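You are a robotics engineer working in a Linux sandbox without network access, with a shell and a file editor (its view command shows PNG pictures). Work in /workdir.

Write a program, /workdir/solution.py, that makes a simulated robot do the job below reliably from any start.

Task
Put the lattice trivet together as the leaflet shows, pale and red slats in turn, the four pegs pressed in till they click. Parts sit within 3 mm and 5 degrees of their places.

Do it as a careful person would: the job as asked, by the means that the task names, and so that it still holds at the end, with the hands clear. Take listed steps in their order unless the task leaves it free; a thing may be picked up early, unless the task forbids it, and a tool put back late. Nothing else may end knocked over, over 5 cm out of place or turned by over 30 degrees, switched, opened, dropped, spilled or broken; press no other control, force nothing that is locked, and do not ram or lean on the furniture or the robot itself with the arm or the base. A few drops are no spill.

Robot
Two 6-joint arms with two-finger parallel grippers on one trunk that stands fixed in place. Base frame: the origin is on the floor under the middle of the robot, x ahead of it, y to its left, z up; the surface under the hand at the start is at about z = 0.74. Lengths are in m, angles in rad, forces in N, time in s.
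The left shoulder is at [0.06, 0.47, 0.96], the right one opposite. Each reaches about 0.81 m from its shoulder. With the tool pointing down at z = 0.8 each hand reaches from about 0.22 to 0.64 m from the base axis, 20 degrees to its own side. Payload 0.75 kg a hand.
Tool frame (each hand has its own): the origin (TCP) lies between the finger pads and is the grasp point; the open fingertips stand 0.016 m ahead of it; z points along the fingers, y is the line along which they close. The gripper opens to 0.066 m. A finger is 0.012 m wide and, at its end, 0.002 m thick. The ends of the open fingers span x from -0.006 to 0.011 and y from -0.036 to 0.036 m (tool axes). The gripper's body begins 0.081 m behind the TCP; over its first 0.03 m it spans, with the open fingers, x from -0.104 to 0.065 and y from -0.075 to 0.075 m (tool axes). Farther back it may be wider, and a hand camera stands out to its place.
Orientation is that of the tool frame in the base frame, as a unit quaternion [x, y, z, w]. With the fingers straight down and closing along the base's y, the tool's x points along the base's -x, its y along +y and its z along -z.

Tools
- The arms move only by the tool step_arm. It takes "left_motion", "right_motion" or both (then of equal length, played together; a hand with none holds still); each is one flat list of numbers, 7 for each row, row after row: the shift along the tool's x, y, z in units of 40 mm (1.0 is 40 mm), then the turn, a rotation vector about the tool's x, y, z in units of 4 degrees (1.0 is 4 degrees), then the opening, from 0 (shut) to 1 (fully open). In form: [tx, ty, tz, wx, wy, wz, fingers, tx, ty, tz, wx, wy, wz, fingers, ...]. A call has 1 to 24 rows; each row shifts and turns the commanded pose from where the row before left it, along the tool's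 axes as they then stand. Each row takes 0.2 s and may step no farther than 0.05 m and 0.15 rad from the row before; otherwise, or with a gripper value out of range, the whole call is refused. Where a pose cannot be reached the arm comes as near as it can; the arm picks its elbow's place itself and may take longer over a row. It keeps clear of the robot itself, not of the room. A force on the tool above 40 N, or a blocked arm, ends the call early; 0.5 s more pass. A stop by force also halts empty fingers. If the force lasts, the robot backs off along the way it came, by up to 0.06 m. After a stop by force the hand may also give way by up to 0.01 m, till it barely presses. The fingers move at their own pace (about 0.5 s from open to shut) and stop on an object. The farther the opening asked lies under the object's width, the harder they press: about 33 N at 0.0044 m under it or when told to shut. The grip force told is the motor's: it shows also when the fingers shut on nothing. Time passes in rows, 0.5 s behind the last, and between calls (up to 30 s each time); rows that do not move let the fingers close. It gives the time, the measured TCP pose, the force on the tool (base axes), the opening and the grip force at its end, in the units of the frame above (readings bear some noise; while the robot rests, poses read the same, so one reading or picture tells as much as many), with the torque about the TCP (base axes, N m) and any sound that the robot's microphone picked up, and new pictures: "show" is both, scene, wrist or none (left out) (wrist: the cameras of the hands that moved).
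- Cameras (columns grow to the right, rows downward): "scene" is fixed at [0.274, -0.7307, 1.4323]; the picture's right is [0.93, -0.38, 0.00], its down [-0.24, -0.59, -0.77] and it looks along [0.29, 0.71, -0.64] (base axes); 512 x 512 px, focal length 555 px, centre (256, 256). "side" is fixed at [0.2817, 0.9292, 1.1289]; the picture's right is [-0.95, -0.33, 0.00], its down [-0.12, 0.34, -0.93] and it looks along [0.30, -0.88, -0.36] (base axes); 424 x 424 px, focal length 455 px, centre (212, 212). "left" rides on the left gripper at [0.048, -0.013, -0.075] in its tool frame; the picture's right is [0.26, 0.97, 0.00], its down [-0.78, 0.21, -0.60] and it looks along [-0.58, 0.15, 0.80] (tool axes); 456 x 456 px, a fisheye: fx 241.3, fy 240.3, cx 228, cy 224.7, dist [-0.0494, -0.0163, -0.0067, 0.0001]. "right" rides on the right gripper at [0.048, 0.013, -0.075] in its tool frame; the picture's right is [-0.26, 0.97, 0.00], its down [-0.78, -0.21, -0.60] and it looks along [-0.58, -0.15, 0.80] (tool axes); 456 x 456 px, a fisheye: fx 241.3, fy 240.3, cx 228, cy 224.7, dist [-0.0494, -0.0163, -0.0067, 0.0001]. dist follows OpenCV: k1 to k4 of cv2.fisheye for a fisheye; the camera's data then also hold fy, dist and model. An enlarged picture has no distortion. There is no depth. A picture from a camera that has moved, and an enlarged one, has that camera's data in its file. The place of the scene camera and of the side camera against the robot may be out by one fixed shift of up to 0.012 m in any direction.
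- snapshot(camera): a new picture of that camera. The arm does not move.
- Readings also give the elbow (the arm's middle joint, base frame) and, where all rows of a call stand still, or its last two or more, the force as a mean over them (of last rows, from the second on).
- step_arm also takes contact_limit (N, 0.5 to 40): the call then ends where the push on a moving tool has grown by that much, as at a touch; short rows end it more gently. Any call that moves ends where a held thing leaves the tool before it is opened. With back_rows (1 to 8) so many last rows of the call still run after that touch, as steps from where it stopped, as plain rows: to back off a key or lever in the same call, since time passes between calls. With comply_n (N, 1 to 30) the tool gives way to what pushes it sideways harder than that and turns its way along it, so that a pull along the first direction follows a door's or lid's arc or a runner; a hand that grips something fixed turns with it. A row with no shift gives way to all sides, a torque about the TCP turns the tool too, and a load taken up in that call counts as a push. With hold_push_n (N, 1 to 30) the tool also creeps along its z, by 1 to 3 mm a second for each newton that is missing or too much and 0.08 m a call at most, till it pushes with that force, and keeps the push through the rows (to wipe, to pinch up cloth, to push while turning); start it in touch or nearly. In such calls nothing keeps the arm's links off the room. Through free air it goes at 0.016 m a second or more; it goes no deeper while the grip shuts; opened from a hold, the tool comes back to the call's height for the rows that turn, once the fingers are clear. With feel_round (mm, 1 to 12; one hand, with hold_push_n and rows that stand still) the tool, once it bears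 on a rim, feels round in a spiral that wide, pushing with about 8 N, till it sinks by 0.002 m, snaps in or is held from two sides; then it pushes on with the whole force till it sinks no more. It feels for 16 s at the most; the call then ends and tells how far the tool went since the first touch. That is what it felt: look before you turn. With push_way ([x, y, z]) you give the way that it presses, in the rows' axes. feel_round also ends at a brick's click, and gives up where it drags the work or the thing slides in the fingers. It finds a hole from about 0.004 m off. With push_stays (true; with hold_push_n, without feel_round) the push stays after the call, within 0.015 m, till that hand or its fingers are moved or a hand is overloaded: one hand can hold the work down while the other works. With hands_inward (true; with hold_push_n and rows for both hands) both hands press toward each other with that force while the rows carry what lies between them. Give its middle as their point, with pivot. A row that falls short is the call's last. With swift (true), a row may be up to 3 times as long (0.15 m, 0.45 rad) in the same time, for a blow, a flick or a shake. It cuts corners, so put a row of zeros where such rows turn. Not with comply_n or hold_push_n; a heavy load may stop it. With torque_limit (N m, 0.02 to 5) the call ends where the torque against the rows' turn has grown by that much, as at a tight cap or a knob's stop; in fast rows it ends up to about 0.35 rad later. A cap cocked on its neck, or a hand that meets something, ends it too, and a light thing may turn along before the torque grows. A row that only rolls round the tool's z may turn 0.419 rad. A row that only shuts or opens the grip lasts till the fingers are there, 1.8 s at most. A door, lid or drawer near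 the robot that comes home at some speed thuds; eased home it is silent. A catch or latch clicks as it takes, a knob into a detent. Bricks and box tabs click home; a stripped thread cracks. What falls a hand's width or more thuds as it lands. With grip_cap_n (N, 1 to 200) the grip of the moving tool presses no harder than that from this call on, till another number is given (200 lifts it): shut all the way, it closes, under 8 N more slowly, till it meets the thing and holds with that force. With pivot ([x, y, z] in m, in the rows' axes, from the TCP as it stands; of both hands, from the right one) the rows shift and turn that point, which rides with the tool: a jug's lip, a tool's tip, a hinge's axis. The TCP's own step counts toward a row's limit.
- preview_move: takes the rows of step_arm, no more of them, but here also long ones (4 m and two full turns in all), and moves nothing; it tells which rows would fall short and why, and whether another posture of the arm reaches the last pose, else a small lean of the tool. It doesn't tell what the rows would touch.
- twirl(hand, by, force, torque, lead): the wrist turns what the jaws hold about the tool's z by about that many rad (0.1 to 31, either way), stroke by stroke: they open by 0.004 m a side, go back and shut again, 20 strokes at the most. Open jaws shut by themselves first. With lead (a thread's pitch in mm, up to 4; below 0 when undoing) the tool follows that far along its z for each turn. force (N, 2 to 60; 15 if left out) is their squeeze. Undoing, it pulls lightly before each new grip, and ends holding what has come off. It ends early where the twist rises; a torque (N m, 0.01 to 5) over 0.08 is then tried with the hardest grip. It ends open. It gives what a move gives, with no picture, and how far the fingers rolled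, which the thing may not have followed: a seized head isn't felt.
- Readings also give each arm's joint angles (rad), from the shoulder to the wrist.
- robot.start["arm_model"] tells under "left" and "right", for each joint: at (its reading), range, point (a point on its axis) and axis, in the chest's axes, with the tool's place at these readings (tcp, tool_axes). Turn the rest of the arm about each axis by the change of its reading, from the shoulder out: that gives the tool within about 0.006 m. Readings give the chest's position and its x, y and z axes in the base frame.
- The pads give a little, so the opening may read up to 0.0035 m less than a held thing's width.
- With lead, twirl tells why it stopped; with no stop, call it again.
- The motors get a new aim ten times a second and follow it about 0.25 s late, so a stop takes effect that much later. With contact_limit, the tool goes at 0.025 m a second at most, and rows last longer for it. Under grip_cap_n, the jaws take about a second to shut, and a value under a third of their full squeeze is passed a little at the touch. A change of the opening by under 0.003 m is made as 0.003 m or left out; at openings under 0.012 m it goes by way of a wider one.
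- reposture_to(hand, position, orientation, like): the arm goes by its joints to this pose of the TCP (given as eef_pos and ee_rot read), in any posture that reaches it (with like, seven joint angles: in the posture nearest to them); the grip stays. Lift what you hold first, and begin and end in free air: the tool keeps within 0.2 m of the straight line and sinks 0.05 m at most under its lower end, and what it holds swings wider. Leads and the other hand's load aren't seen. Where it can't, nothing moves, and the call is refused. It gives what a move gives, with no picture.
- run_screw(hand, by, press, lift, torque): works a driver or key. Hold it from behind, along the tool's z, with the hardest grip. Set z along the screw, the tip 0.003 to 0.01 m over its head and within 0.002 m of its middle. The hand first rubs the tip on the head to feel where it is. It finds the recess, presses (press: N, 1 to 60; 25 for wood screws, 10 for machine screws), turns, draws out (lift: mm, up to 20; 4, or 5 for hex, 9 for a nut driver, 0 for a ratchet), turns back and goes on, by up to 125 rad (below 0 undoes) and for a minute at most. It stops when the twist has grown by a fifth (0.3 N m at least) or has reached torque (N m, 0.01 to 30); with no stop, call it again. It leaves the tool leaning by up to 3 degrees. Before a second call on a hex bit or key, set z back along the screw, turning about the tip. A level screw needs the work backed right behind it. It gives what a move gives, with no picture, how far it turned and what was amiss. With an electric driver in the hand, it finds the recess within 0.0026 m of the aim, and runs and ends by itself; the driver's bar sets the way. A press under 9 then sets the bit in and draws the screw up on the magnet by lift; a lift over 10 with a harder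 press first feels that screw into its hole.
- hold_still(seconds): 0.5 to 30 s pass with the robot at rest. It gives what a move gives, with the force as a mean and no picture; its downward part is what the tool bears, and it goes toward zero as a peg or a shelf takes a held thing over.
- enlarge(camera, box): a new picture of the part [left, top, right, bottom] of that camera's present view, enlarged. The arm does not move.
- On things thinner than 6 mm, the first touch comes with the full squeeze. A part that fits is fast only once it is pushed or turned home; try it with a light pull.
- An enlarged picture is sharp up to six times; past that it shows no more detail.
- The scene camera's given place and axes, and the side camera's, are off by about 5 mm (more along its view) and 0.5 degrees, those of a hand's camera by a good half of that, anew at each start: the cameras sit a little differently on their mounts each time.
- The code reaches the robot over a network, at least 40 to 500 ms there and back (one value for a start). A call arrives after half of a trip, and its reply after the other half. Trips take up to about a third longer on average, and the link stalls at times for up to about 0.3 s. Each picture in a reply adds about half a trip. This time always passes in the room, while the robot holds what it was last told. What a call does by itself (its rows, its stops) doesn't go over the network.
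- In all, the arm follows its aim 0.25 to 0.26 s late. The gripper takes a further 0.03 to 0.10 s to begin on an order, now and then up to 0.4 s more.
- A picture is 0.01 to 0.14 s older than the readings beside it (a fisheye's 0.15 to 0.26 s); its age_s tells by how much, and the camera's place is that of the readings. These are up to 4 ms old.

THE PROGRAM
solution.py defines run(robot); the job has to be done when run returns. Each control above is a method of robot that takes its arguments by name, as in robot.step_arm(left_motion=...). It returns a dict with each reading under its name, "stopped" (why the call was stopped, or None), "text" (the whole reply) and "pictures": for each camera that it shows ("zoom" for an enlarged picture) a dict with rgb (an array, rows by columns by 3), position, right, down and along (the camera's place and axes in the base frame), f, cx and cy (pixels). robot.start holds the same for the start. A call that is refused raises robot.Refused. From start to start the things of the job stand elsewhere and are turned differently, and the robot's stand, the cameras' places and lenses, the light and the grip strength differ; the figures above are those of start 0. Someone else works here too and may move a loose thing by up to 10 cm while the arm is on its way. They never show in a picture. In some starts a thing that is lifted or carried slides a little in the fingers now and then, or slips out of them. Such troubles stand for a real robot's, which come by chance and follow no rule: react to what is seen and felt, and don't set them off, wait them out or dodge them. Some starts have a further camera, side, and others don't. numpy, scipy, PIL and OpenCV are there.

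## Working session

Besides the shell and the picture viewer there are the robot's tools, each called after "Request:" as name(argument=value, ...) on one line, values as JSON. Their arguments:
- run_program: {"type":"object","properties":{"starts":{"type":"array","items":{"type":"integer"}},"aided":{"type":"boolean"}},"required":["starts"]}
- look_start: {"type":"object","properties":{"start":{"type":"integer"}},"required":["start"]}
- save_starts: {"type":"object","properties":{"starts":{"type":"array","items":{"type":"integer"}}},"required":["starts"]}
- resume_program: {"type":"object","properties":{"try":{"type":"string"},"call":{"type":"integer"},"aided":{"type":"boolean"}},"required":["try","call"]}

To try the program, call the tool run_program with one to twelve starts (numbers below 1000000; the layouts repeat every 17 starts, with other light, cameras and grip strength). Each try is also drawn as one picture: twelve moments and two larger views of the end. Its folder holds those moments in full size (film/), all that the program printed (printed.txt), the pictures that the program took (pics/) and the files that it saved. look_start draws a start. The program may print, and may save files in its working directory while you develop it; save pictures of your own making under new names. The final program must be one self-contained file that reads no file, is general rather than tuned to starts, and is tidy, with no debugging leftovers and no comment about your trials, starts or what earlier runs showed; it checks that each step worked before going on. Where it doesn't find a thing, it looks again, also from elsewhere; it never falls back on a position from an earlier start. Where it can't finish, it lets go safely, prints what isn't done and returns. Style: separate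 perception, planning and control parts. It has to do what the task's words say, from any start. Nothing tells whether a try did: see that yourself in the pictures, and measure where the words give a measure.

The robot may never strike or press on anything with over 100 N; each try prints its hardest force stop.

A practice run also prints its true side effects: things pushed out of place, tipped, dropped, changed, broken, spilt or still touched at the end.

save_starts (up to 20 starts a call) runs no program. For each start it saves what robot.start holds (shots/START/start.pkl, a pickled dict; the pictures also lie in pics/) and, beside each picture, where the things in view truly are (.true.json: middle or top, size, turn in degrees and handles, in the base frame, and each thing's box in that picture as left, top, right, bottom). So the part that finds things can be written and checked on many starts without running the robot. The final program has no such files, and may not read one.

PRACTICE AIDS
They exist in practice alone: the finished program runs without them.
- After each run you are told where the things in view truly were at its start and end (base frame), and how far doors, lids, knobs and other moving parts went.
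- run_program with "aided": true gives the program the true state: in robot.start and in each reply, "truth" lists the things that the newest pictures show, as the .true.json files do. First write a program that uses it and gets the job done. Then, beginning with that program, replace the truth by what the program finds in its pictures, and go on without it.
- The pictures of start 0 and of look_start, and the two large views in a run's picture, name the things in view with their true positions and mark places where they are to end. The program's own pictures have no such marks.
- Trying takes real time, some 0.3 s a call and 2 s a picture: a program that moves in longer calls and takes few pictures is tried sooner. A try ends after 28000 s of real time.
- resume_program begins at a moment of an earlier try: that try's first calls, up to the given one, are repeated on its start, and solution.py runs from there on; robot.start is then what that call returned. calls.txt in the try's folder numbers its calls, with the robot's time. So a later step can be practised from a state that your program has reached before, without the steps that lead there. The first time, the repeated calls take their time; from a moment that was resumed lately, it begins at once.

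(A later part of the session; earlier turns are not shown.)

```bash
cd /workdir; cat src/p2_picture.py
```

```text
# =============================================================================
# Perception: pictures
# =============================================================================

def camera_pose(data):
    axes = np.array([data["right"], data["down"], data["along"]]).T
    return pose(Rotation.from_matrix(axes).as_matrix(), data["position"])


class Lens:
    """Maps between points in a camera's frame and its pixels."""

    def __init__(self, data):
        self.size = data["rgb"].shape[0]
        self.focal = np.array([data["f"], data.get("fy", data["f"])])
        self.centre = np.array([data["cx"], data["cy"]])
        self.distortion = np.r_[1, data["dist"]] if data.get("model") == "fisheye" else None

    def project(self, points):
        if self.distortion is None:
            scale = 1 / np.maximum(points[..., 2], 1e-4)
        else:
            radius = norm(points[..., :2]) + 1e-12
            angle = np.minimum(np.arctan2(radius, points[..., 2]), 1.3)
            scale = angle * np.polyval(self.distortion[::-1], angle ** 2) / radius
        return points[..., :2] * scale[..., None] * self.focal + self.centre

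    def open_pixels(self, mount, gap, margin):
        """The pixels that show more than the fingers and the rim of the lens."""
        mask = np.zeros((self.size, self.size), np.uint8)
        if self.distortion is None:
            mask[:] = 1
        else:
            cv2.circle(mask, tuple(int(c) for c in self.centre), int(0.97 * self.focal[0]), 1, -1)
            mask[int(self.centre[1] + 0.7 * self.focal[1]):] = 0
        heights = np.sort(np.r_[FINGER[:, 0], -0.005, -0.06])
        corners = apply(inverse(mount), finger_corners(gap, heights).reshape(-1, 3)).reshape(2, -1, 4, 3)
        for finger in corners:
            for a, b in zip(finger, finger[1:]):
                ends = np.vstack([a, b])
                pixels = self.project((ends[:, None] + ends[None]).reshape(-1, 3) / 2)
                cv2.fillConvexPoly(mask, cv2.convexHull(np.clip(pixels, -5000, 5000).astype(np.int32)), 0)
        mask[[0, -1]] = mask[:, [0, -1]] = 0
        return cv2.distanceTransform(mask, cv2.DIST_L2, 3) > margin


def sample(image, pixels, interpolation=cv2.INTER_LINEAR):
    """An image's values at pixel positions; zero outside of it."""
    pixels = np.asarray(pixels - 0.5, np.float32)
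    return cv2.remap(image, pixels if pixels.ndim == 3 else pixels[None], None, interpolation).reshape(
        pixels.shape[:-1] + image.shape[2:])


# How much a pixel looks like each material, as weights of its log red, green and blue.
CUES = {
    "grey": (-1.0, 0.0, 1.0),
    "dark": (0.8, -1.9, 0.75),
    "red": (1.0, -1.6, 0.5),
    "pale": (-1.7, 1.0, 0.95),
    "brass": (0.3, 0.7, -1.3),
    "wood": (-0.3, 1.3, -1.0),
}


class Picture:
    """A hand camera's picture. Its pose follows the arm's latest calibration."""

    def __init__(self, arm, data, calibrated=True):
        self.arm, self.joints, self.lens = arm, arm.joints, Lens(data)
        self.data, self.rgb = data, data["rgb"]
        self.light = cv2.GaussianBlur((self.rgb.astype(np.float32) / 255) ** 2.2, (0, 0), 0.7)
        self.log = np.log(cv2.GaussianBlur(self.rgb.astype(np.float32), (0, 0), 0.7) + 12)
        margin = self.lens.focal[0] * (0.017 if calibrated else 0.06)
        self.usable = self.lens.open_pixels(arm.mount, arm.gap, margin).astype(np.uint8)
        self.cues = {material: cue_of(self.log, material) for material in CUES}

    @property
    def pose(self):
        return self.arm.kinematics.tool(self.joints) @ self.arm.mount

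    def edginess(self):
        """How strong an edge runs near each pixel, for eight directions of its normal."""
        down, right = np.gradient(self.log, axis=(0, 1))
        maps = []
        for angle in np.arange(8) * np.pi / 8:
            slope = norm(right * np.float32(np.cos(angle)) + down * np.float32(np.sin(angle))) * self.usable
            slope = cv2.dilate(slope / (slope + 0.08), np.ones((3, 3)))
            maps.append(cv2.GaussianBlur(slope, (0, 0), 1) - 0.5 * cv2.GaussianBlur(slope, (0, 0), 6))
        return np.array(maps)

    def pixels(self, points):
        return self.lens.project(apply(inverse(self.pose), points))

    def shows(self, points, around=()):
        """Which points lie in the picture, and not behind these things."""
        seen, eye = sample(self.usable, self.pixels(points), cv2.INTER_NEAREST) > 0, self.pose[None, :3, 3]
        for thing in around:
            back, grown = inverse(thing.pose), thing.shape.boxes + np.array([[-4e-4], [4e-4]])
            seen &= first_hit(apply(back, eye)[0], apply(back, points), grown) > 1
        return seen


# =============================================================================
# Perception: fitting a shape's edges
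# =============================================================================

class EdgeSamples:
    """The edges of a shape that a picture should show, and where it does show them."""

    def __init__(self, picture, shape, where, around):
        self.picture, self.shape, self.material = picture, shape, shape.material
        self.to_camera = inverse(picture.pose) @ where
        self.eye = eye = inverse(self.to_camera)[:3, 3]
        edges = shape.edges_from(eye)
        facing = [((eye - edges[:, :3]) * edges[:, i:i + 3]).sum(1) >= 0 for i in (6, 9)]
        edges = edges[np.where(edges[:, 12] > 0, facing[0] | facing[1], facing[0] & facing[1])]
        edges = edges[first_hit(eye, edges[:, :3], shape.boxes + np.array([[3e-4], [-3e-4]])) > 1]
        self.whole_length = edges[:, 13].sum()
        seen = picture.shows(apply(where, edges[:, :3]), around) if len(edges) else np.zeros(0, bool)
        self.points, tangents, self.lengths = edges[seen, :3], edges[seen, 3:6], edges[seen, 13]
        self.spans = self.project(self.points[:, None] + np.outer(self.lengths, (-0.9, 0.9))[..., None] * tangents[:, None])
        across = np.cross(tangents, unit(eye - self.points))
        self.lengths = self.lengths * norm(across)
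        self.across = across = unit(across)
        self.pixels = self.project(self.points)
        along = unit(self.project(self.points + 1e-4 * tangents) - self.pixels)
        moved = (self.project(self.points + 1e-4 * across) - self.pixels) / 1e-4
        normals = moved - along * (moved * along).sum(1)[:, None]
        self.normals, self.scales = unit(normals), norm(normals)
        self.jacobian = np.c_[np.cross(self.points, across), across] * self.scales[:, None]
        sides = [shape.covers(eye, self.points + way * 8e-4 * across) for way in (1, -1)]
        self.polarity = sides[0].astype(int) - sides[1]

    def project(self, points):
        return self.picture.lens.project(apply(self.to_camera, points))

    def slope(self, lines):
        light = sample(self.picture.light, lines)
        return 0.4 * norm(np.gradient(light, axis=1) / (light.mean(1, keepdims=True) + 0.01))

    def search(self, width, by_material):
        """Offset and strength of the picture's edge near each sample."""
        step = max(0.5, width / 5)
        offsets = np.arange(-int(3 * width / step) - 3, int(3 * width / step) + 4) * step
        lines = self.pixels[:, None] + offsets[None, :, None] * self.normals[:, None]
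        if by_material:
            slope = np.gradient(sample(self.picture.cues[self.material], lines), axis=1)
            slope = np.maximum(slope * self.polarity[:, None], 0)
        else:
            slope = self.slope(lines)
        slope = slope / step * sample(self.picture.usable, lines, cv2.INTER_NEAREST)
        weights = (slope * np.exp(-0.25 * (offsets / width) ** 2)) ** 4
        return (weights @ offsets) / (weights.sum(1) + 1e-30), weights.max(1) ** 0.25

    def contrast(self):
        """How much more the shape's side of each sample looks like its material."""
        steps = np.array([-2.2, 2.2])[None, :, None] * self.normals[:, None]
        cue = sample(self.picture.cues[self.material], self.pixels[:, None] + steps)
        return (cue[:, 1] - cue[:, 0]) * self.polarity

    def purity(self):
        """How free the shape's side of each sample is of edges that aren't the shape's own."""
        inside = self.points[:, None] + np.outer(self.polarity, np.linspace(0, 0.009, 28))[..., None] * self.across[:, None]
        covered = self.shape.covers(self.eye, inside.reshape(-1, 3)).reshape(inside.shape[:2])
        slope, weights = self.foreign_slope(inside)
        return 1 / (1 + ((slope * covered * (weights > 0)).max(1) / 0.06) ** 4 * (self.shape is not PEG))

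    def foreign_slope(self, lines):
        """The picture's slope along lines on the shape, and its pixels per point away from the shape's own edges."""
        foreign, pixels = self.picture.usable.copy(), self.project(lines)
        cv2.polylines(foreign, np.round(self.spans - 0.5).astype(np.int32), False, 0, 5)
        steps = np.maximum(norm(np.gradient(pixels, axis=1)), 0.3)
        return self.slope(pixels) / steps, steps * sample(foreign, pixels, cv2.INTER_NEAREST)

    def directions(self):
        """Which of eight directions each sample's normal has, and weights that favour the rare ones."""
        directions = np.round(np.arctan2(*self.normals.T[::-1]) * 8 / np.pi).astype(int) % 8
        return directions, np.bincount(directions)[directions] ** -0.5


def likely_poses(picture, guess, poses, count, around=()):
    """Those of many poses near a guess whose edges agree best with a picture, and differ."""
    edges = EdgeSamples(picture, guess.shape, guess.pose, around)
    some = np.s_[::1 + len(edges.points) // 200]
    pixels = picture.lens.project(apply(inverse(picture.pose) @ poses, edges.points[some]))
    columns, rows = np.moveaxis(np.clip(pixels, 0, picture.lens.size - 1).astype(int), -1, 0)
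    directions, weights = [values[some] for values in edges.directions()]
    scores, chosen = picture.edginess[directions, rows, columns] @ weights, []
    while len(chosen) < count and len(weights):
        best = np.argmax(scores)
        chosen.append(poses[best])
        scores[norm(pixels - pixels[best]).max(1) < 5] = -np.inf
    return chosen


def widths_from(pixels):
    """Ever narrower search widths for a first guess that may be this far off."""
    return list(np.geomspace(max(pixels, 2), 1.7, int(4 * np.log(max(pixels, 2) / 1.7)) + 2)) + [1.4, 1.2, 1.2]


def fit_edges(pictures, guess, pixels, spread, around=(), axes=np.eye(3), by_material=True):
    """Fits a thing to pictures; spread is the guess's doubt in turn and shift along axes."""
    shape, where = guess.shape, guess.pose
    into_axes = np.kron(np.eye(2), axes.T @ where[:3, :3]) / np.asarray(spread)[:, None]
    prior = into_axes.T @ into_axes
    for width in widths_from(pixels):
        information, pull = prior.copy(), prior @ twist_of(inverse(where) @ guess.pose)
        found = []
        for picture in pictures:
            edges = EdgeSamples(picture, shape, where, around)
            if len(edges.points) > 5:
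                offsets, strengths = edges.search(width, by_material and width > 1.5)
                found.append((edges, offsets, np.minimum(strengths / 0.05, 1)))
        if not found:
            return Thing(shape, guess.pose, 0)
        jacobian = np.vstack([edges.jacobian for edges, _, _ in found])
        offsets, strengths = [np.concatenate([item[i] for item in found]) for i in (1, 2)]
        step = np.zeros(6)
        for robustness in (1.5, 0.6, 0.35):
            misses = offsets - jacobian @ step
            weighted = jacobian.T * strengths / (1 + (misses / (robustness * width)) ** 2) / (0.8 * width) ** 2
            step = np.linalg.solve(information + weighted @ jacobian, pull + weighted @ offsets)
        where = where @ nudge(step)
    matches = strengths * np.exp(-(misses / 0.8) ** 2)
    lengths = np.concatenate([edges.lengths for edges, _, _ in found])
    outline = np.concatenate([edges.polarity != 0 for edges, _, _ in found]) * lengths
    contrast = np.concatenate([np.clip(edges.contrast() / 0.12, 0, 1) for edges, _, _ in found])
    thing = Thing(shape, where, outline @ (np.sqrt(matches) * contrast) / (outline.sum() + 1e-9))
    thing.evidence = lengths @ (matches - 0.35)
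    weights = np.concatenate([edges.directions()[1] for edges, _, _ in found])
    thing.match = weights @ (matches * np.concatenate([edges.purity() for edges, _, _ in found])) / weights.sum()
    thing.seen = max(edges.lengths.sum() / edges.whole_length for edges, _, _ in found)
    thing.information = weighted @ jacobian
    return thing


# =============================================================================
# Perception: finding things on the table
# =============================================================================

SURE_MATCH = 0.5
MAP_CORNER, MAP_CELL, MAP_SHAPE = np.array([0.10, -0.70]), 0.002, (400, 700)


def map_points(heights):
    rows, columns = np.indices(MAP_SHAPE) * MAP_CELL
    return np.dstack([rows + MAP_CORNER[0], columns + MAP_CORNER[1], np.broadcast_to(heights, MAP_SHAPE)])


def from_above(pictures, heights):
    """The pictures' log colours at these heights over the map, less their median, and where they hold."""
    points, total, count = map_points(heights), 0, 0
    for picture in pictures:
        pixels, steepness = picture.pixels(points), unit(picture.pose[:3, 3] - points)[..., 2]
        weights = sample(picture.usable, pixels, cv2.INTER_NEAREST) * np.maximum(steepness - 0.45, 0) ** 2
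        colours = sample(picture.log, pixels)
        if weights.any():
            colours -= np.median(colours[weights > 0][::9], 0)
        total, count = total + colours * weights[..., None], count + weights
    return np.float32(total / (count[..., None] + 1e-9)), np.float32(count > 0.005)


def cue_of(colours, material):
    return colours @ np.float32(CUES[material])


def stencil(rectangles, border, yaw, reach):
    """Kernels for an outline of rectangles (middle x, half length, half width): its rim, and its border on each side."""
    rows, columns = (np.indices((2 * reach + 1,) * 2) - reach) * MAP_CELL
    local = np.dstack([rows, columns]) @ turn(yaw * Z)[:2, :2]
    inside = np.array([np.subtract(halves, np.abs(local - (x, 0))) for x, *halves in rectangles])
    core, whole, grown = [np.clip((inside + more * border) / MAP_CELL + 0.5, 0, 1).prod(-1).max(0) for more in (-2, 0, 1)]
    kernels = [whole - core, (grown - whole) * (local[..., 1] > 0), (grown - whole) * (local[..., 1] < 0)]
    return [np.float32(kernel / kernel.sum()) for kernel in kernels]


def peaks(scores, least, count, apart):
    """The cells of the best scores that lie apart from each other."""
    best = (scores > least) & (scores == cv2.dilate(scores, np.ones((2 * int(apart / MAP_CELL) + 1,) * 2)))
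    return sorted(map(tuple, np.argwhere(best)), key=lambda cell: -scores[cell])[:count]


def find_outline(cue, holds, rectangles, border, yaws, least, count, apart):
    """Places (x, y, yaw) where an outline made of rectangles stands out from its border on the map."""
    reach = int(max(np.hypot(abs(x) + a + border, b + border) for x, a, b in rectangles) / MAP_CELL) + 1
    rows, columns = np.nonzero(holds)
    if not len(rows):
        return []
    window = np.s_[rows.min():rows.max() + 1, columns.min():columns.max() + 1]
    layers = np.dstack([cue * holds, holds])[window]
    scores = []
    for yaw in yaws:
        totals = np.array([cv2.filter2D(layers, -1, kernel, borderType=cv2.BORDER_CONSTANT)
                           for kernel in stencil(rectangles, border, yaw, reach)])
        (rim, left, right), shares = totals[..., 0] / np.maximum(totals[..., 1], 0.05), totals[..., 1]
        beside = (left * shares[1] + right * shares[2]) / np.maximum(shares[1] + shares[2], 0.05)
        uneven = 0.4 * np.abs(left - right) * np.minimum(shares[1], shares[2])
        scores.append((rim - beside - uneven) * np.clip(1.4 * np.minimum(shares[0], shares[1:].mean(0)) - 0.3, 0, 1))
    corner = MAP_CORNER + np.array([rows.min(), columns.min()]) * MAP_CELL
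    return [(*(corner + np.array(cell) * MAP_CELL), yaws[np.argmax([score[cell] for score in scores])])
            for cell in peaks(np.max(scores, 0), least, count, apart)]


def find_frame(picture, heading, steps):
    """The frame with the parts of these steps, anywhere in one picture and the way round nearer to heading; or None."""
    colours, holds = from_above([picture], TABLE + 0.012)
    found = []
    for x, y, yaw in find_outline(cue_of(colours, "grey"), holds, [(0, *FRAME.INNER)], 0.016,
                                  np.arange(30) * 6 * DEG, 0.03, 3, 0.04):
        frame = Thing(FRAME, flat_pose(x, y, TABLE + FRAME_HEIGHT, heading + wrap(yaw - heading, np.pi)))
        for pixels in (14, 4):
            if steps:
                frame = track_trivet(picture, frame.pose, steps)
            else:
                frame = fit_edges([picture], frame, pixels, (0.06,) * 3 + (0.02,) * 3)
        if frame.seen > 0.3 and (frame.match > SURE_MATCH if steps else frame.score > 0.6):
            found.append(frame)
    return max(found, key=lambda frame: frame.evidence, default=None)


def plainness(pictures, part, around):
    """How free a bar's faces are of edges that cross them, as notches do where the part's pose has none."""
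    shape, crossed, total = part.shape, 0, 1e-9
    (half, side, top), shares = shape.bounds[1], np.linspace(-0.6, 0.6, 4)
    ring = [(0, way * side, share * top) for way in (-1, 1) for share in shares]
    ring += [(0, share * side, way * top) for way in (-1, 1) for share in shares]
    lines = np.array(ring)[:, None] + np.outer(np.arange(2 * MM - half, half - 2 * MM, MM), X)
    points = lines.reshape(-1, 3)
    for picture in pictures * (shape is not PEG):
        edges = EdgeSamples(picture, shape, part.pose, around)
        seen = np.abs(first_hit(edges.eye, points, shape.boxes) - 1) < 1e-3
        seen[seen] = picture.shows(apply(part.pose, points[seen]), around) if seen.any() else False
        slope, weights = edges.foreign_slope(lines)
        weights = weights * seen.reshape(weights.shape)
        crossed, total = crossed + (weights * slope ** 4 / (slope ** 4 + 0.07 ** 4)).sum(), total + weights.sum()
    return np.exp(-3 * max(crossed / total - 0.02, 0))


def fit_resting(picture, guess, around):
    """Fits a thing that is taken to rest as the guess does."""
    tilt = 0.04 if guess.shape is PEG else 0.01
    part = fit_edges([picture], guess, 20, (tilt, tilt, 0.15, 0.015, 0.015, 0.0015), around)
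    part.score *= plainness([picture], part, around)
    return part


def fit_seated(pictures, shape, place, around):
    """Fits a part that should lie in a place, but may stand proud of it at either end."""
    pitch = 0.009 / shape.size[0] * (shape is not PEG)
    starts = [place @ shift(rise * Z) @ spin(Y, way * pitch) for rise, way in ((0, 0), (0.0045, 1), (0.0045, -1), (0.009, 0))]
    fits = [fit_edges(pictures, Thing(shape, start), 4, (0.02,) * 3 + (0.003,) * 3, around, by_material=False)
            for start in starts]
    return max(fits, key=lambda fit: fit.match + 0.05 * (fit is fits[0]))


HELD_SPREAD = (0.015, 0.1, 0.015, 0.004, 0.0005, 0.003)


def fit_held(picture, guess):
    """Fits a thing that lies flat between the pads of the picture's hand, and may have slid."""
    tool, grid = picture.arm.tool, np.arange(-5, 6) * 0.0016
    x, z, pitch = combinations(grid, grid[1:-1], np.arange(-14, 15) * (0.06 if guess.shape is PEG else 0.016))
    pad = tool @ shift(FINGERTIP - 0.006 * Z)
    poses = pad @ flat_pose(x, 0, z, 0) @ spin(Y, pitch) @ inverse(pad) @ guess.pose
    fits = [fit_edges([picture], Thing(guess.shape, where), 2.5, HELD_SPREAD, (), tool[:3, :3], False)
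            for where in [guess.pose] + likely_poses(picture, guess, poses, 4)]
    return max(fits, key=lambda fit: fit.match + 0.05 * (fit is fits[0]))


def fit_held_closely(close_up, guesses):
    """Refines guesses of a held thing in an enlarged picture."""
    axes = close_up.arm.tool[:3, :3]
    fits = [fit_edges([close_up], guess, pixels, HELD_SPREAD, (), axes, False) for guess in guesses for pixels in (4, 9)]
    return max(fits, key=lambda fit: fit.match)


def track_trivet(picture, where, steps, around=()):
    """Fits the frame, with the parts of these steps in it, near where it was."""
    guess, grid = Thing(assembly(tuple(sorted(steps))), where), np.arange(-6, 7) * 0.002
    x, y, yaw = combinations(grid, grid, np.arange(-4, 5) * 0.014)
    spread = (0.004, 0.004, 0.02, 0.003, 0.003, 0.0015)
    fits = [fit_edges([picture], Thing(guess.shape, start), 3, spread, around, by_material=False)
            for start in likely_poses(picture, guess, where @ flat_pose(x, y, 0, yaw), 2, around)]
    return max(fits, key=lambda fit: fit.match, default=guess)
```

```bash
cd /workdir; cat src/p2x_find.py src/p3_calib.py
```

```text
# =============================================================================
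# Perception: what else stands on the table
# =============================================================================

BOARD = block("board", 0.33, 0.24, BOARD_THICKNESS)
HOLDER = block("peg holder", 0.220, 0.026, 0.028, (-0.09, -0.03, 0.03, 0.09))
HOLDER_OFFSET = 0.098
LEAFLET = Shape("leaflet", "grey", [[[0, -0.22, 0], [0.12, 0.22, 0.30]]])
LEAFLET_LEAN = 27 * DEG


def disc(diameter):
    return cv2.getStructuringElement(cv2.MORPH_ELLIPSE, (int(diameter / MAP_CELL) | 1,) * 2)


def blobs(mask, narrowest):
    """The outlines, in cells, of those patches of a mask that are this wide."""
    mask = cv2.morphologyEx(np.uint8(mask), cv2.MORPH_OPEN, disc(narrowest))
    return cv2.findContours(mask, cv2.RETR_EXTERNAL, cv2.CHAIN_APPROX_NONE)[0]


def footprints(things, margin=0.0):
    """The cells of the map that things cover, or come this near to."""
    mask = np.zeros(MAP_SHAPE, np.uint8)
    for thing in things:
        cells = (thing.points[:, 1::-1] - MAP_CORNER[::-1]) / MAP_CELL
        cv2.fillConvexPoly(mask, cv2.convexHull(np.round(cells).astype(np.int32)), 1)
    return cv2.dilate(mask, disc(2 * margin)) > 0


def best_views(pictures, points, count=3):
    """The pictures that show points most fully and from nearest by."""
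    merits = [picture.shows(points).mean() ** 2 / norm(picture.pose[:3, 3] - points.mean(0)) ** 2 for picture in pictures]
    return [pictures[i] for i in np.argsort(merits)[::-1][:count] if merits[i] > 0.2 * max(merits)]


def find_table(colours, holds):
    """The cells of the map that belong to the table."""
    bare = (np.ptp(colours, axis=2) < 0.16) & (colours.mean(2) > -0.8) & (holds > 0)
    outline = cv2.convexHull(max(blobs(bare, 0.02), key=cv2.contourArea))
    return cv2.fillConvexPoly(np.zeros(MAP_SHAPE, np.uint8), outline, 1) > 0


def find_cloths(colours, holds):
    """Wide patches of strong colour, as low heaps."""
    vivid = np.uint8((colours[..., 0] - colours[..., 1:].min(2) > 0.28) & (holds > 0))
    cloths = []
    for outline in blobs(cv2.morphologyEx(vivid, cv2.MORPH_CLOSE, disc(0.03)), 0.036):
        if cv2.contourArea(outline) * MAP_CELL ** 2 > 0.006:
            spots = MAP_CORNER + outline[:, 0, ::-1] * MAP_CELL
            strips = np.array_split(spots[np.argsort(spots[:, 0])], 6)
            boxes = [[[*strip.min(0) + [0, 0.01], 0], [*strip.max(0) - [0, 0.01], 0.03]] for strip in strips]
            cloths.append(Thing(Shape("cloth", "cloth", boxes), shift(TABLE * Z)))
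    return cloths


def find_leaflet(colours, holds, boards):
    """The leaflet beyond the boards, from the white band along its foot."""
    middle = np.mean([board.position for board in boards], 0)
    beyond = (map_points(TABLE)[..., 0] > middle[0] + 0.13) & (np.abs(map_points(TABLE)[..., 1] - middle[1]) < 0.235)
    cue, yaws = np.clip(cue_of(colours, "grey"), 0, 0.25), np.arange(84, 97, 2) * DEG
    return [Thing(LEAFLET, flat_pose(x, y, TABLE, yaw - np.pi / 2) @ shift(-0.02 * X) @ spin(Y, LEAFLET_LEAN))
            for x, y, yaw in find_outline(cue, holds * beyond, [(0, 0.21, 0.015)], 0.02, yaws, 0.0, 1, 0.1)]


def find_boards(colours, holds):
    cue, yaws = np.clip(cue_of(colours, "wood"), -0.03, 0.12), np.arange(-12, 12.5) * DEG
    return [Thing(BOARD, flat_pose(x, y, TABLE, yaw))
            for x, y, yaw in find_outline(cue, holds, [(0, *BOARD.size[:2] / 2)], 0.008, yaws, 0.02, 2, 0.2)]


def find_holder(pictures, boards):
    """The peg holder along the outer side of one of the boards, which is set true by it."""
    x, y, yaw = combinations(np.arange(-16, 17) * 0.002, np.arange(-4, 5) * 0.002, np.arange(-2, 3) * 0.015)
    fits = []
    for board in boards:
        place = shift([0, np.sign(board.position[1]) * HOLDER_OFFSET, BOARD_THICKNESS])
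        guess = Thing(HOLDER, board.pose @ place)
        views, spread = best_views(pictures, guess.points), (1e-4, 1e-4, 0.02, 0.003, 0.003, 1e-5)
        fits += [(fit_edges(views, Thing(HOLDER, start), 2, spread, by_material=False), board, place)
                 for start in likely_poses(views[0], guess, guess.pose @ flat_pose(x, y, 0, yaw), 3)]
    holder, board, place = max(fits, key=lambda fit: fit[0].match)
    board.pose = holder.pose @ inverse(place)
    return holder


def find_fixtures(pictures):
    """The table's cells, and what stands on it apart from the trivet's parts."""
    colours, holds = from_above(pictures, TABLE + 0.008)
    boards = find_boards(colours, holds)
    if len(boards) < 2:
        raise Trouble("the boards with the parts are not in sight")
    beside = holds * (ground(map_points(TABLE), boards) == TABLE)
    others = [find_holder(pictures, boards)] + find_leaflet(colours, holds, boards) + find_cloths(colours, beside)
    return find_table(colours, holds), boards + others


# =============================================================================
# Perception: the loose parts
# =============================================================================

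PEG_LYING = 79 * DEG

# The least and the greatest redness, yellowness and brightness of each part against the table.
TINTS = {RUNNER: [(-0.2, -0.4, -3), (0.27, 0.3, -0.25)], END_BAR: [(-0.3, -0.5, -1), (0.25, 0.0, 0.7)],
         PALE_SLAT: [(-0.4, -0.18, -0.2), (0.04, 0.16, 2)], RED_SLAT: [(0.28, -0.4, -3), (2, 0.4, 0.2)],
         PEG: [(-0.2, 0.2, -3), (0.4, 2, 2)]}


def colours_at(picture, points):
    return sample(picture.log, picture.pixels(points))[picture.shows(points)]


def table_colour(pictures, frame):
    """The log colour that a camera gives the lit table around the frame."""
    ring = apply(frame.pose, box_points([[-0.17, -0.11, -0.025], [0.17, 0.11, -0.025]], 0.01))
    ring = ring[box_distance(apply(inverse(frame.pose), ring), FRAME.bounds) > 0.015]
    colours = np.vstack([colours_at(picture, ring) for picture in pictures])
    return np.median(colours[colours[:, 1] >= np.median(colours[:, 1])], 0)


def has_its_colour(pictures, part):
    core = apply(part.pose, np.outer(np.linspace(-0.4, 0.4, 9) * part.shape.size[0], X))
    colours = np.vstack([colours_at(picture, core) - picture.arm.table_colour for picture in pictures])
    red, green, blue = np.median(colours, 0) if len(colours) else np.zeros(3)
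    tint = np.array([red - green, green - blue, (red + green + blue) / 3])
    return box_distance(tint, np.array(TINTS[part.shape])) < 0


def laid_down(shape, where, face, supports):
    """How a bar comes to rest at a level place when it is rolled by so many quarter turns."""
    along = np.linspace(-0.49, 0.49, 24) * shape.size[0]
    height, width = shape.size[2 - face % 2], shape.size[1 + face % 2]
    heights = ground(apply(where, along[:, None, None] * X + np.outer([-0.2, 0.2], width * Y)), supports).max(1)
    near, far = combinations(np.arange(12), np.arange(12, 24))
    slopes = (heights[far] - heights[near]) / (along[far] - along[near])
    middles = heights[near] - slopes * along[near]
    best = np.argmax(middles - 1e-5 * np.abs(slopes))
    return (flat_pose(*where[:2, 3], middles[best], yaw_of(where)) @ spin(Y, -np.arctan(slopes[best]))
            @ shift(height / 2 * Z) @ spin(X, face * np.pi / 2))


def peg_laid_down(spot, heading, supports):
    """How a peg lies with its head at a spot and its shaft pointing back from a heading."""
    where = flat_pose(*spot[:2], 0, heading)
    head, tip = ground(apply(where, np.outer([-0.003, -0.029], X)), supports)
    tilt = PEG_LYING + np.clip((tip - head) / 0.027, -0.6, 0.6)
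    return shift((head + 0.009 * np.sin(tilt) + PEG.HEAD / 2 * np.abs(np.cos(tilt))) * Z) @ where @ spin(Y, tilt)


def fit_loose(pictures, guess, around):
    """Fits a part whose rest is only roughly known."""
    tilt, yaw = (0.1, 0.2) if guess.shape is PEG else (0.03, 0.06)
    part = fit_edges(pictures, guess, 5, (tilt, tilt, yaw, 0.006, 0.006, 0.003), around)
    part.score *= has_its_colour(pictures, part) and plainness(pictures, part, around)
    return part


def find_pegs(pictures, cue, holds, supports, around, count):
    cue, guesses = np.clip(cue, 0, 0.8), []
    lying, upright = [(0, 0.006, 0.009), (-0.018, 0.012, 0.004)], [(0, 0.008, 0.008)]
    for x, y, yaw in find_outline(cue, holds, lying, 0.006, np.arange(24) * 15 * DEG, 0.12, count + 3, 0.012):
        guesses.append(peg_laid_down((x, y), yaw, supports))
    for x, y, _ in find_outline(cue, holds, upright, 0.006, [0], 0.12, count + 3, 0.012):
        height = ground(np.array([[x, y, 0]]), supports)[0]
        guesses += [flat_pose(x, y, height + PEG.HEAD / 2, 0) @ spin(Y, np.pi * (height < TABLE + 0.03))]
    return [fit_loose(best_views(pictures, guess.points), guess, around) for guess in (Thing(PEG, where) for where in guesses)]


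def find_bars(shape, pictures, cue, holds, supports, around, count):
    half_sizes = (shape.size[0] / 2, 0.013 if shape is END_BAR else 0.008)
    yaws = np.linspace(0, np.pi, int(300 * half_sizes[0]), endpoint=False)
    along, across, twist = combinations(np.arange(-8, 9) * 0.002, np.arange(-5, 6) * 0.002, np.arange(-3, 4) * 0.003)
    slips = flat_pose(along, across, 0, twist / half_sizes[0])
    found = []
    for x, y, yaw in find_outline(np.clip(cue, -0.15, 0.4), holds, [(0, *half_sizes)], 0.012, yaws, 0.03, count + 3, 0.016):
        fits = []
        for face in range(2 if shape is END_BAR else 4):
            level = flat_pose(x, y, 0, yaw)
            guess = Thing(shape, laid_down(shape, level, face, supports))
            views = best_views(pictures, guess.points)
            fits += [fit_loose(views, Thing(shape, start), around) for start in
                     likely_poses(views[0], guess, level @ slips @ inverse(level) @ guess.pose, 2, around)]
        found += sorted(fits, key=merit)[-1:]
    return found


def merit(part):
    return part.score * part.match


def overlaps(part, other):
    """Whether two finds take up much the same room."""
    inside = box_distance(apply(inverse(other.pose), part.points), other.shape.bounds) < 0.003
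    return inside.mean() > 0.3


def find_parts(pictures, scene, shapes, region=True):
    """The parts of these shapes that are missing from the scene, as far as they show in a region of the map."""
    around, points = scene.things(), map_points(TABLE)
    clutter = [thing for thing in around if thing.shape is LEAFLET or thing.shape.material == "cloth"]
    supports = [thing for thing in around if thing not in clutter + scene.loose]
    boards = np.float32(ground(points, [thing for thing in supports if thing.shape is BOARD]))
    heights = np.maximum(ground(points, supports), cv2.blur(cv2.dilate(boards, disc(0.06)), (25, 25)))
    colours, holds = from_above(pictures, heights + 0.010)
    holds *= ~footprints(clutter, 0.012) & scene.table & region
    found = []
    for shape in shapes:
        count = scene.missing(shape)
        cue, free = cue_of(colours, shape.material), holds * ~footprints(scene.loose + found, 0.003)
        finder = find_pegs if shape is PEG else functools.partial(find_bars, shape)
        parts = finder(pictures, cue, free, supports, around + found, count) if count else []
        for part in sorted(parts, key=merit, reverse=True):
            apart = not any(overlaps(part, other) for other in found + scene.parts())
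            if count and apart and merit(part) > (0.27 if shape is PEG else 0.42):
                found.append(part)
                count -= 1
    return found


# =============================================================================
# Perception: calibrating the arms
# =============================================================================

def locate_camera(arm, pictures):
    """The camera's pose in the tool frame, from the open fingertips in its pictures."""
    blend = Picture(arm, dict(pictures[0].data, rgb=np.median([picture.rgb for picture in pictures], 0)))
    blend.usable[:] = 1
    camera = arm.mount[:3, 3]
    guess = Thing(Fingertips(arm.gap, camera), arm.tool @ shift(camera))
    tips = fit_edges([blend], guess, 9, (0.004,) * 6)
    return shift(camera) @ inverse(tips.pose) @ blend.pose if tips.score > 0.6 else arm.mount


class Sighting:
    """The frame as one picture showed it, while it stood at its stay'th place."""

    JOINT_DOUBT = 0.001

    def __init__(self, picture, frame, stay):
        self.arm, self.joints, self.stay = picture.arm, picture.joints, stay
        self.in_camera = inverse(picture.pose) @ frame.pose
        tools = self.arm.kinematics.tool(self.joints + self.JOINT_DOUBT * np.eye(6))
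        swings = twist_of(inverse(frame.pose) @ tools @ self.arm.mount @ self.in_camera)
        covariance = 2 * np.linalg.inv(frame.information + np.eye(6)) + swings.T @ swings + 2e-8 * np.eye(6)
        self.weight = np.linalg.cholesky(np.linalg.inv(covariance)).T

    @property
    def pose(self):
        return self.arm.kinematics.tool(self.joints) @ self.arm.mount @ self.in_camera


def solve_calibration(arms, sightings, stays):
    """The arms' corrected kinematics, the frame's last place, and how far each sighting can be trusted."""
    doubt = np.array([15, 8, 8, 50, 30, 30, 4, 5, 4, 4, 2, 1.5, 4, 4, 4, 1, 1, 1.5]) * 1e-3
    stay_of = np.unique(stays, return_inverse=True)[1]
    arm_of = np.array([arms.index(sighting.arm) for sighting in sightings])
    joints, in_camera, weights = [np.array([getattr(sighting, name) for sighting in sightings])
                                  for name in ("joints", "in_camera", "weight")]

    def unpack(values):
        models = [Kinematics(arm.side, part * doubt) for arm, part in zip(arms, values[:36].reshape(2, 18))]
        x, y, yaw = values[36:].reshape(-1, 3).T
        return models, flat_pose(x, y, TABLE + FRAME_HEIGHT, yaw)

    def misfits(values):
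        models, places = unpack(values)
        cameras = np.zeros((len(sightings), 4, 4))
        for i, arm in enumerate(arms):
            cameras[arm_of == i] = models[i].tool(joints[arm_of == i]) @ arm.mount
        return (weights @ twist_of(inverse(places[stay_of]) @ cameras @ in_camera)[..., None])[..., 0]

    def residuals(values, trust):
        return np.r_[(misfits(values) * trust[:, None]).ravel(), values[:36]]

    lasts = {stay: sighting.pose for stay, sighting in zip(stay_of, sightings)}
    values = np.r_[np.zeros(36), np.ravel([[*where[:2, 3], yaw_of(where)] for where in lasts.values()])]
    trust = np.ones(len(sightings))
    for limit in (30, 10, 5, 4):
        values = least_squares(residuals, values, args=(trust,), loss="soft_l1", f_scale=2, x_scale="jac",
                               max_nfev=8).x
        trust = 1 / (1 + (norm(misfits(values)) / limit) ** 4)
    models, places = unpack(values)
    return models, places[-1], 1 / (1 + (norm(misfits(values)) / 7) ** 4)


def calibrate(arms, sightings):
    """Corrects the arms' kinematics, allowing for one unseen move of the frame; gives its place and the trust."""
    stays = np.array([sighting.stay for sighting in sightings])
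    solution = solve_calibration(arms, sightings, stays)
    if (solution[2][stays == stays[-1]] < 0.5).sum() > 1:
        splits = [stays + (np.arange(len(stays)) >= at) for at in np.flatnonzero(stays == stays[-1])[1:]]
        other, split = max(((solve_calibration(arms, sightings, split), split) for split in splits),
                           key=lambda option: option[0][2].sum())
        if other[2].sum() > solution[2].sum() + 1.3:
            solution = other
            for sighting, stay in zip(sightings, split):
                sighting.stay = stay
    for arm, model in zip(arms, solution[0]):
        arm.kinematics = model
    return solution[1:]
```

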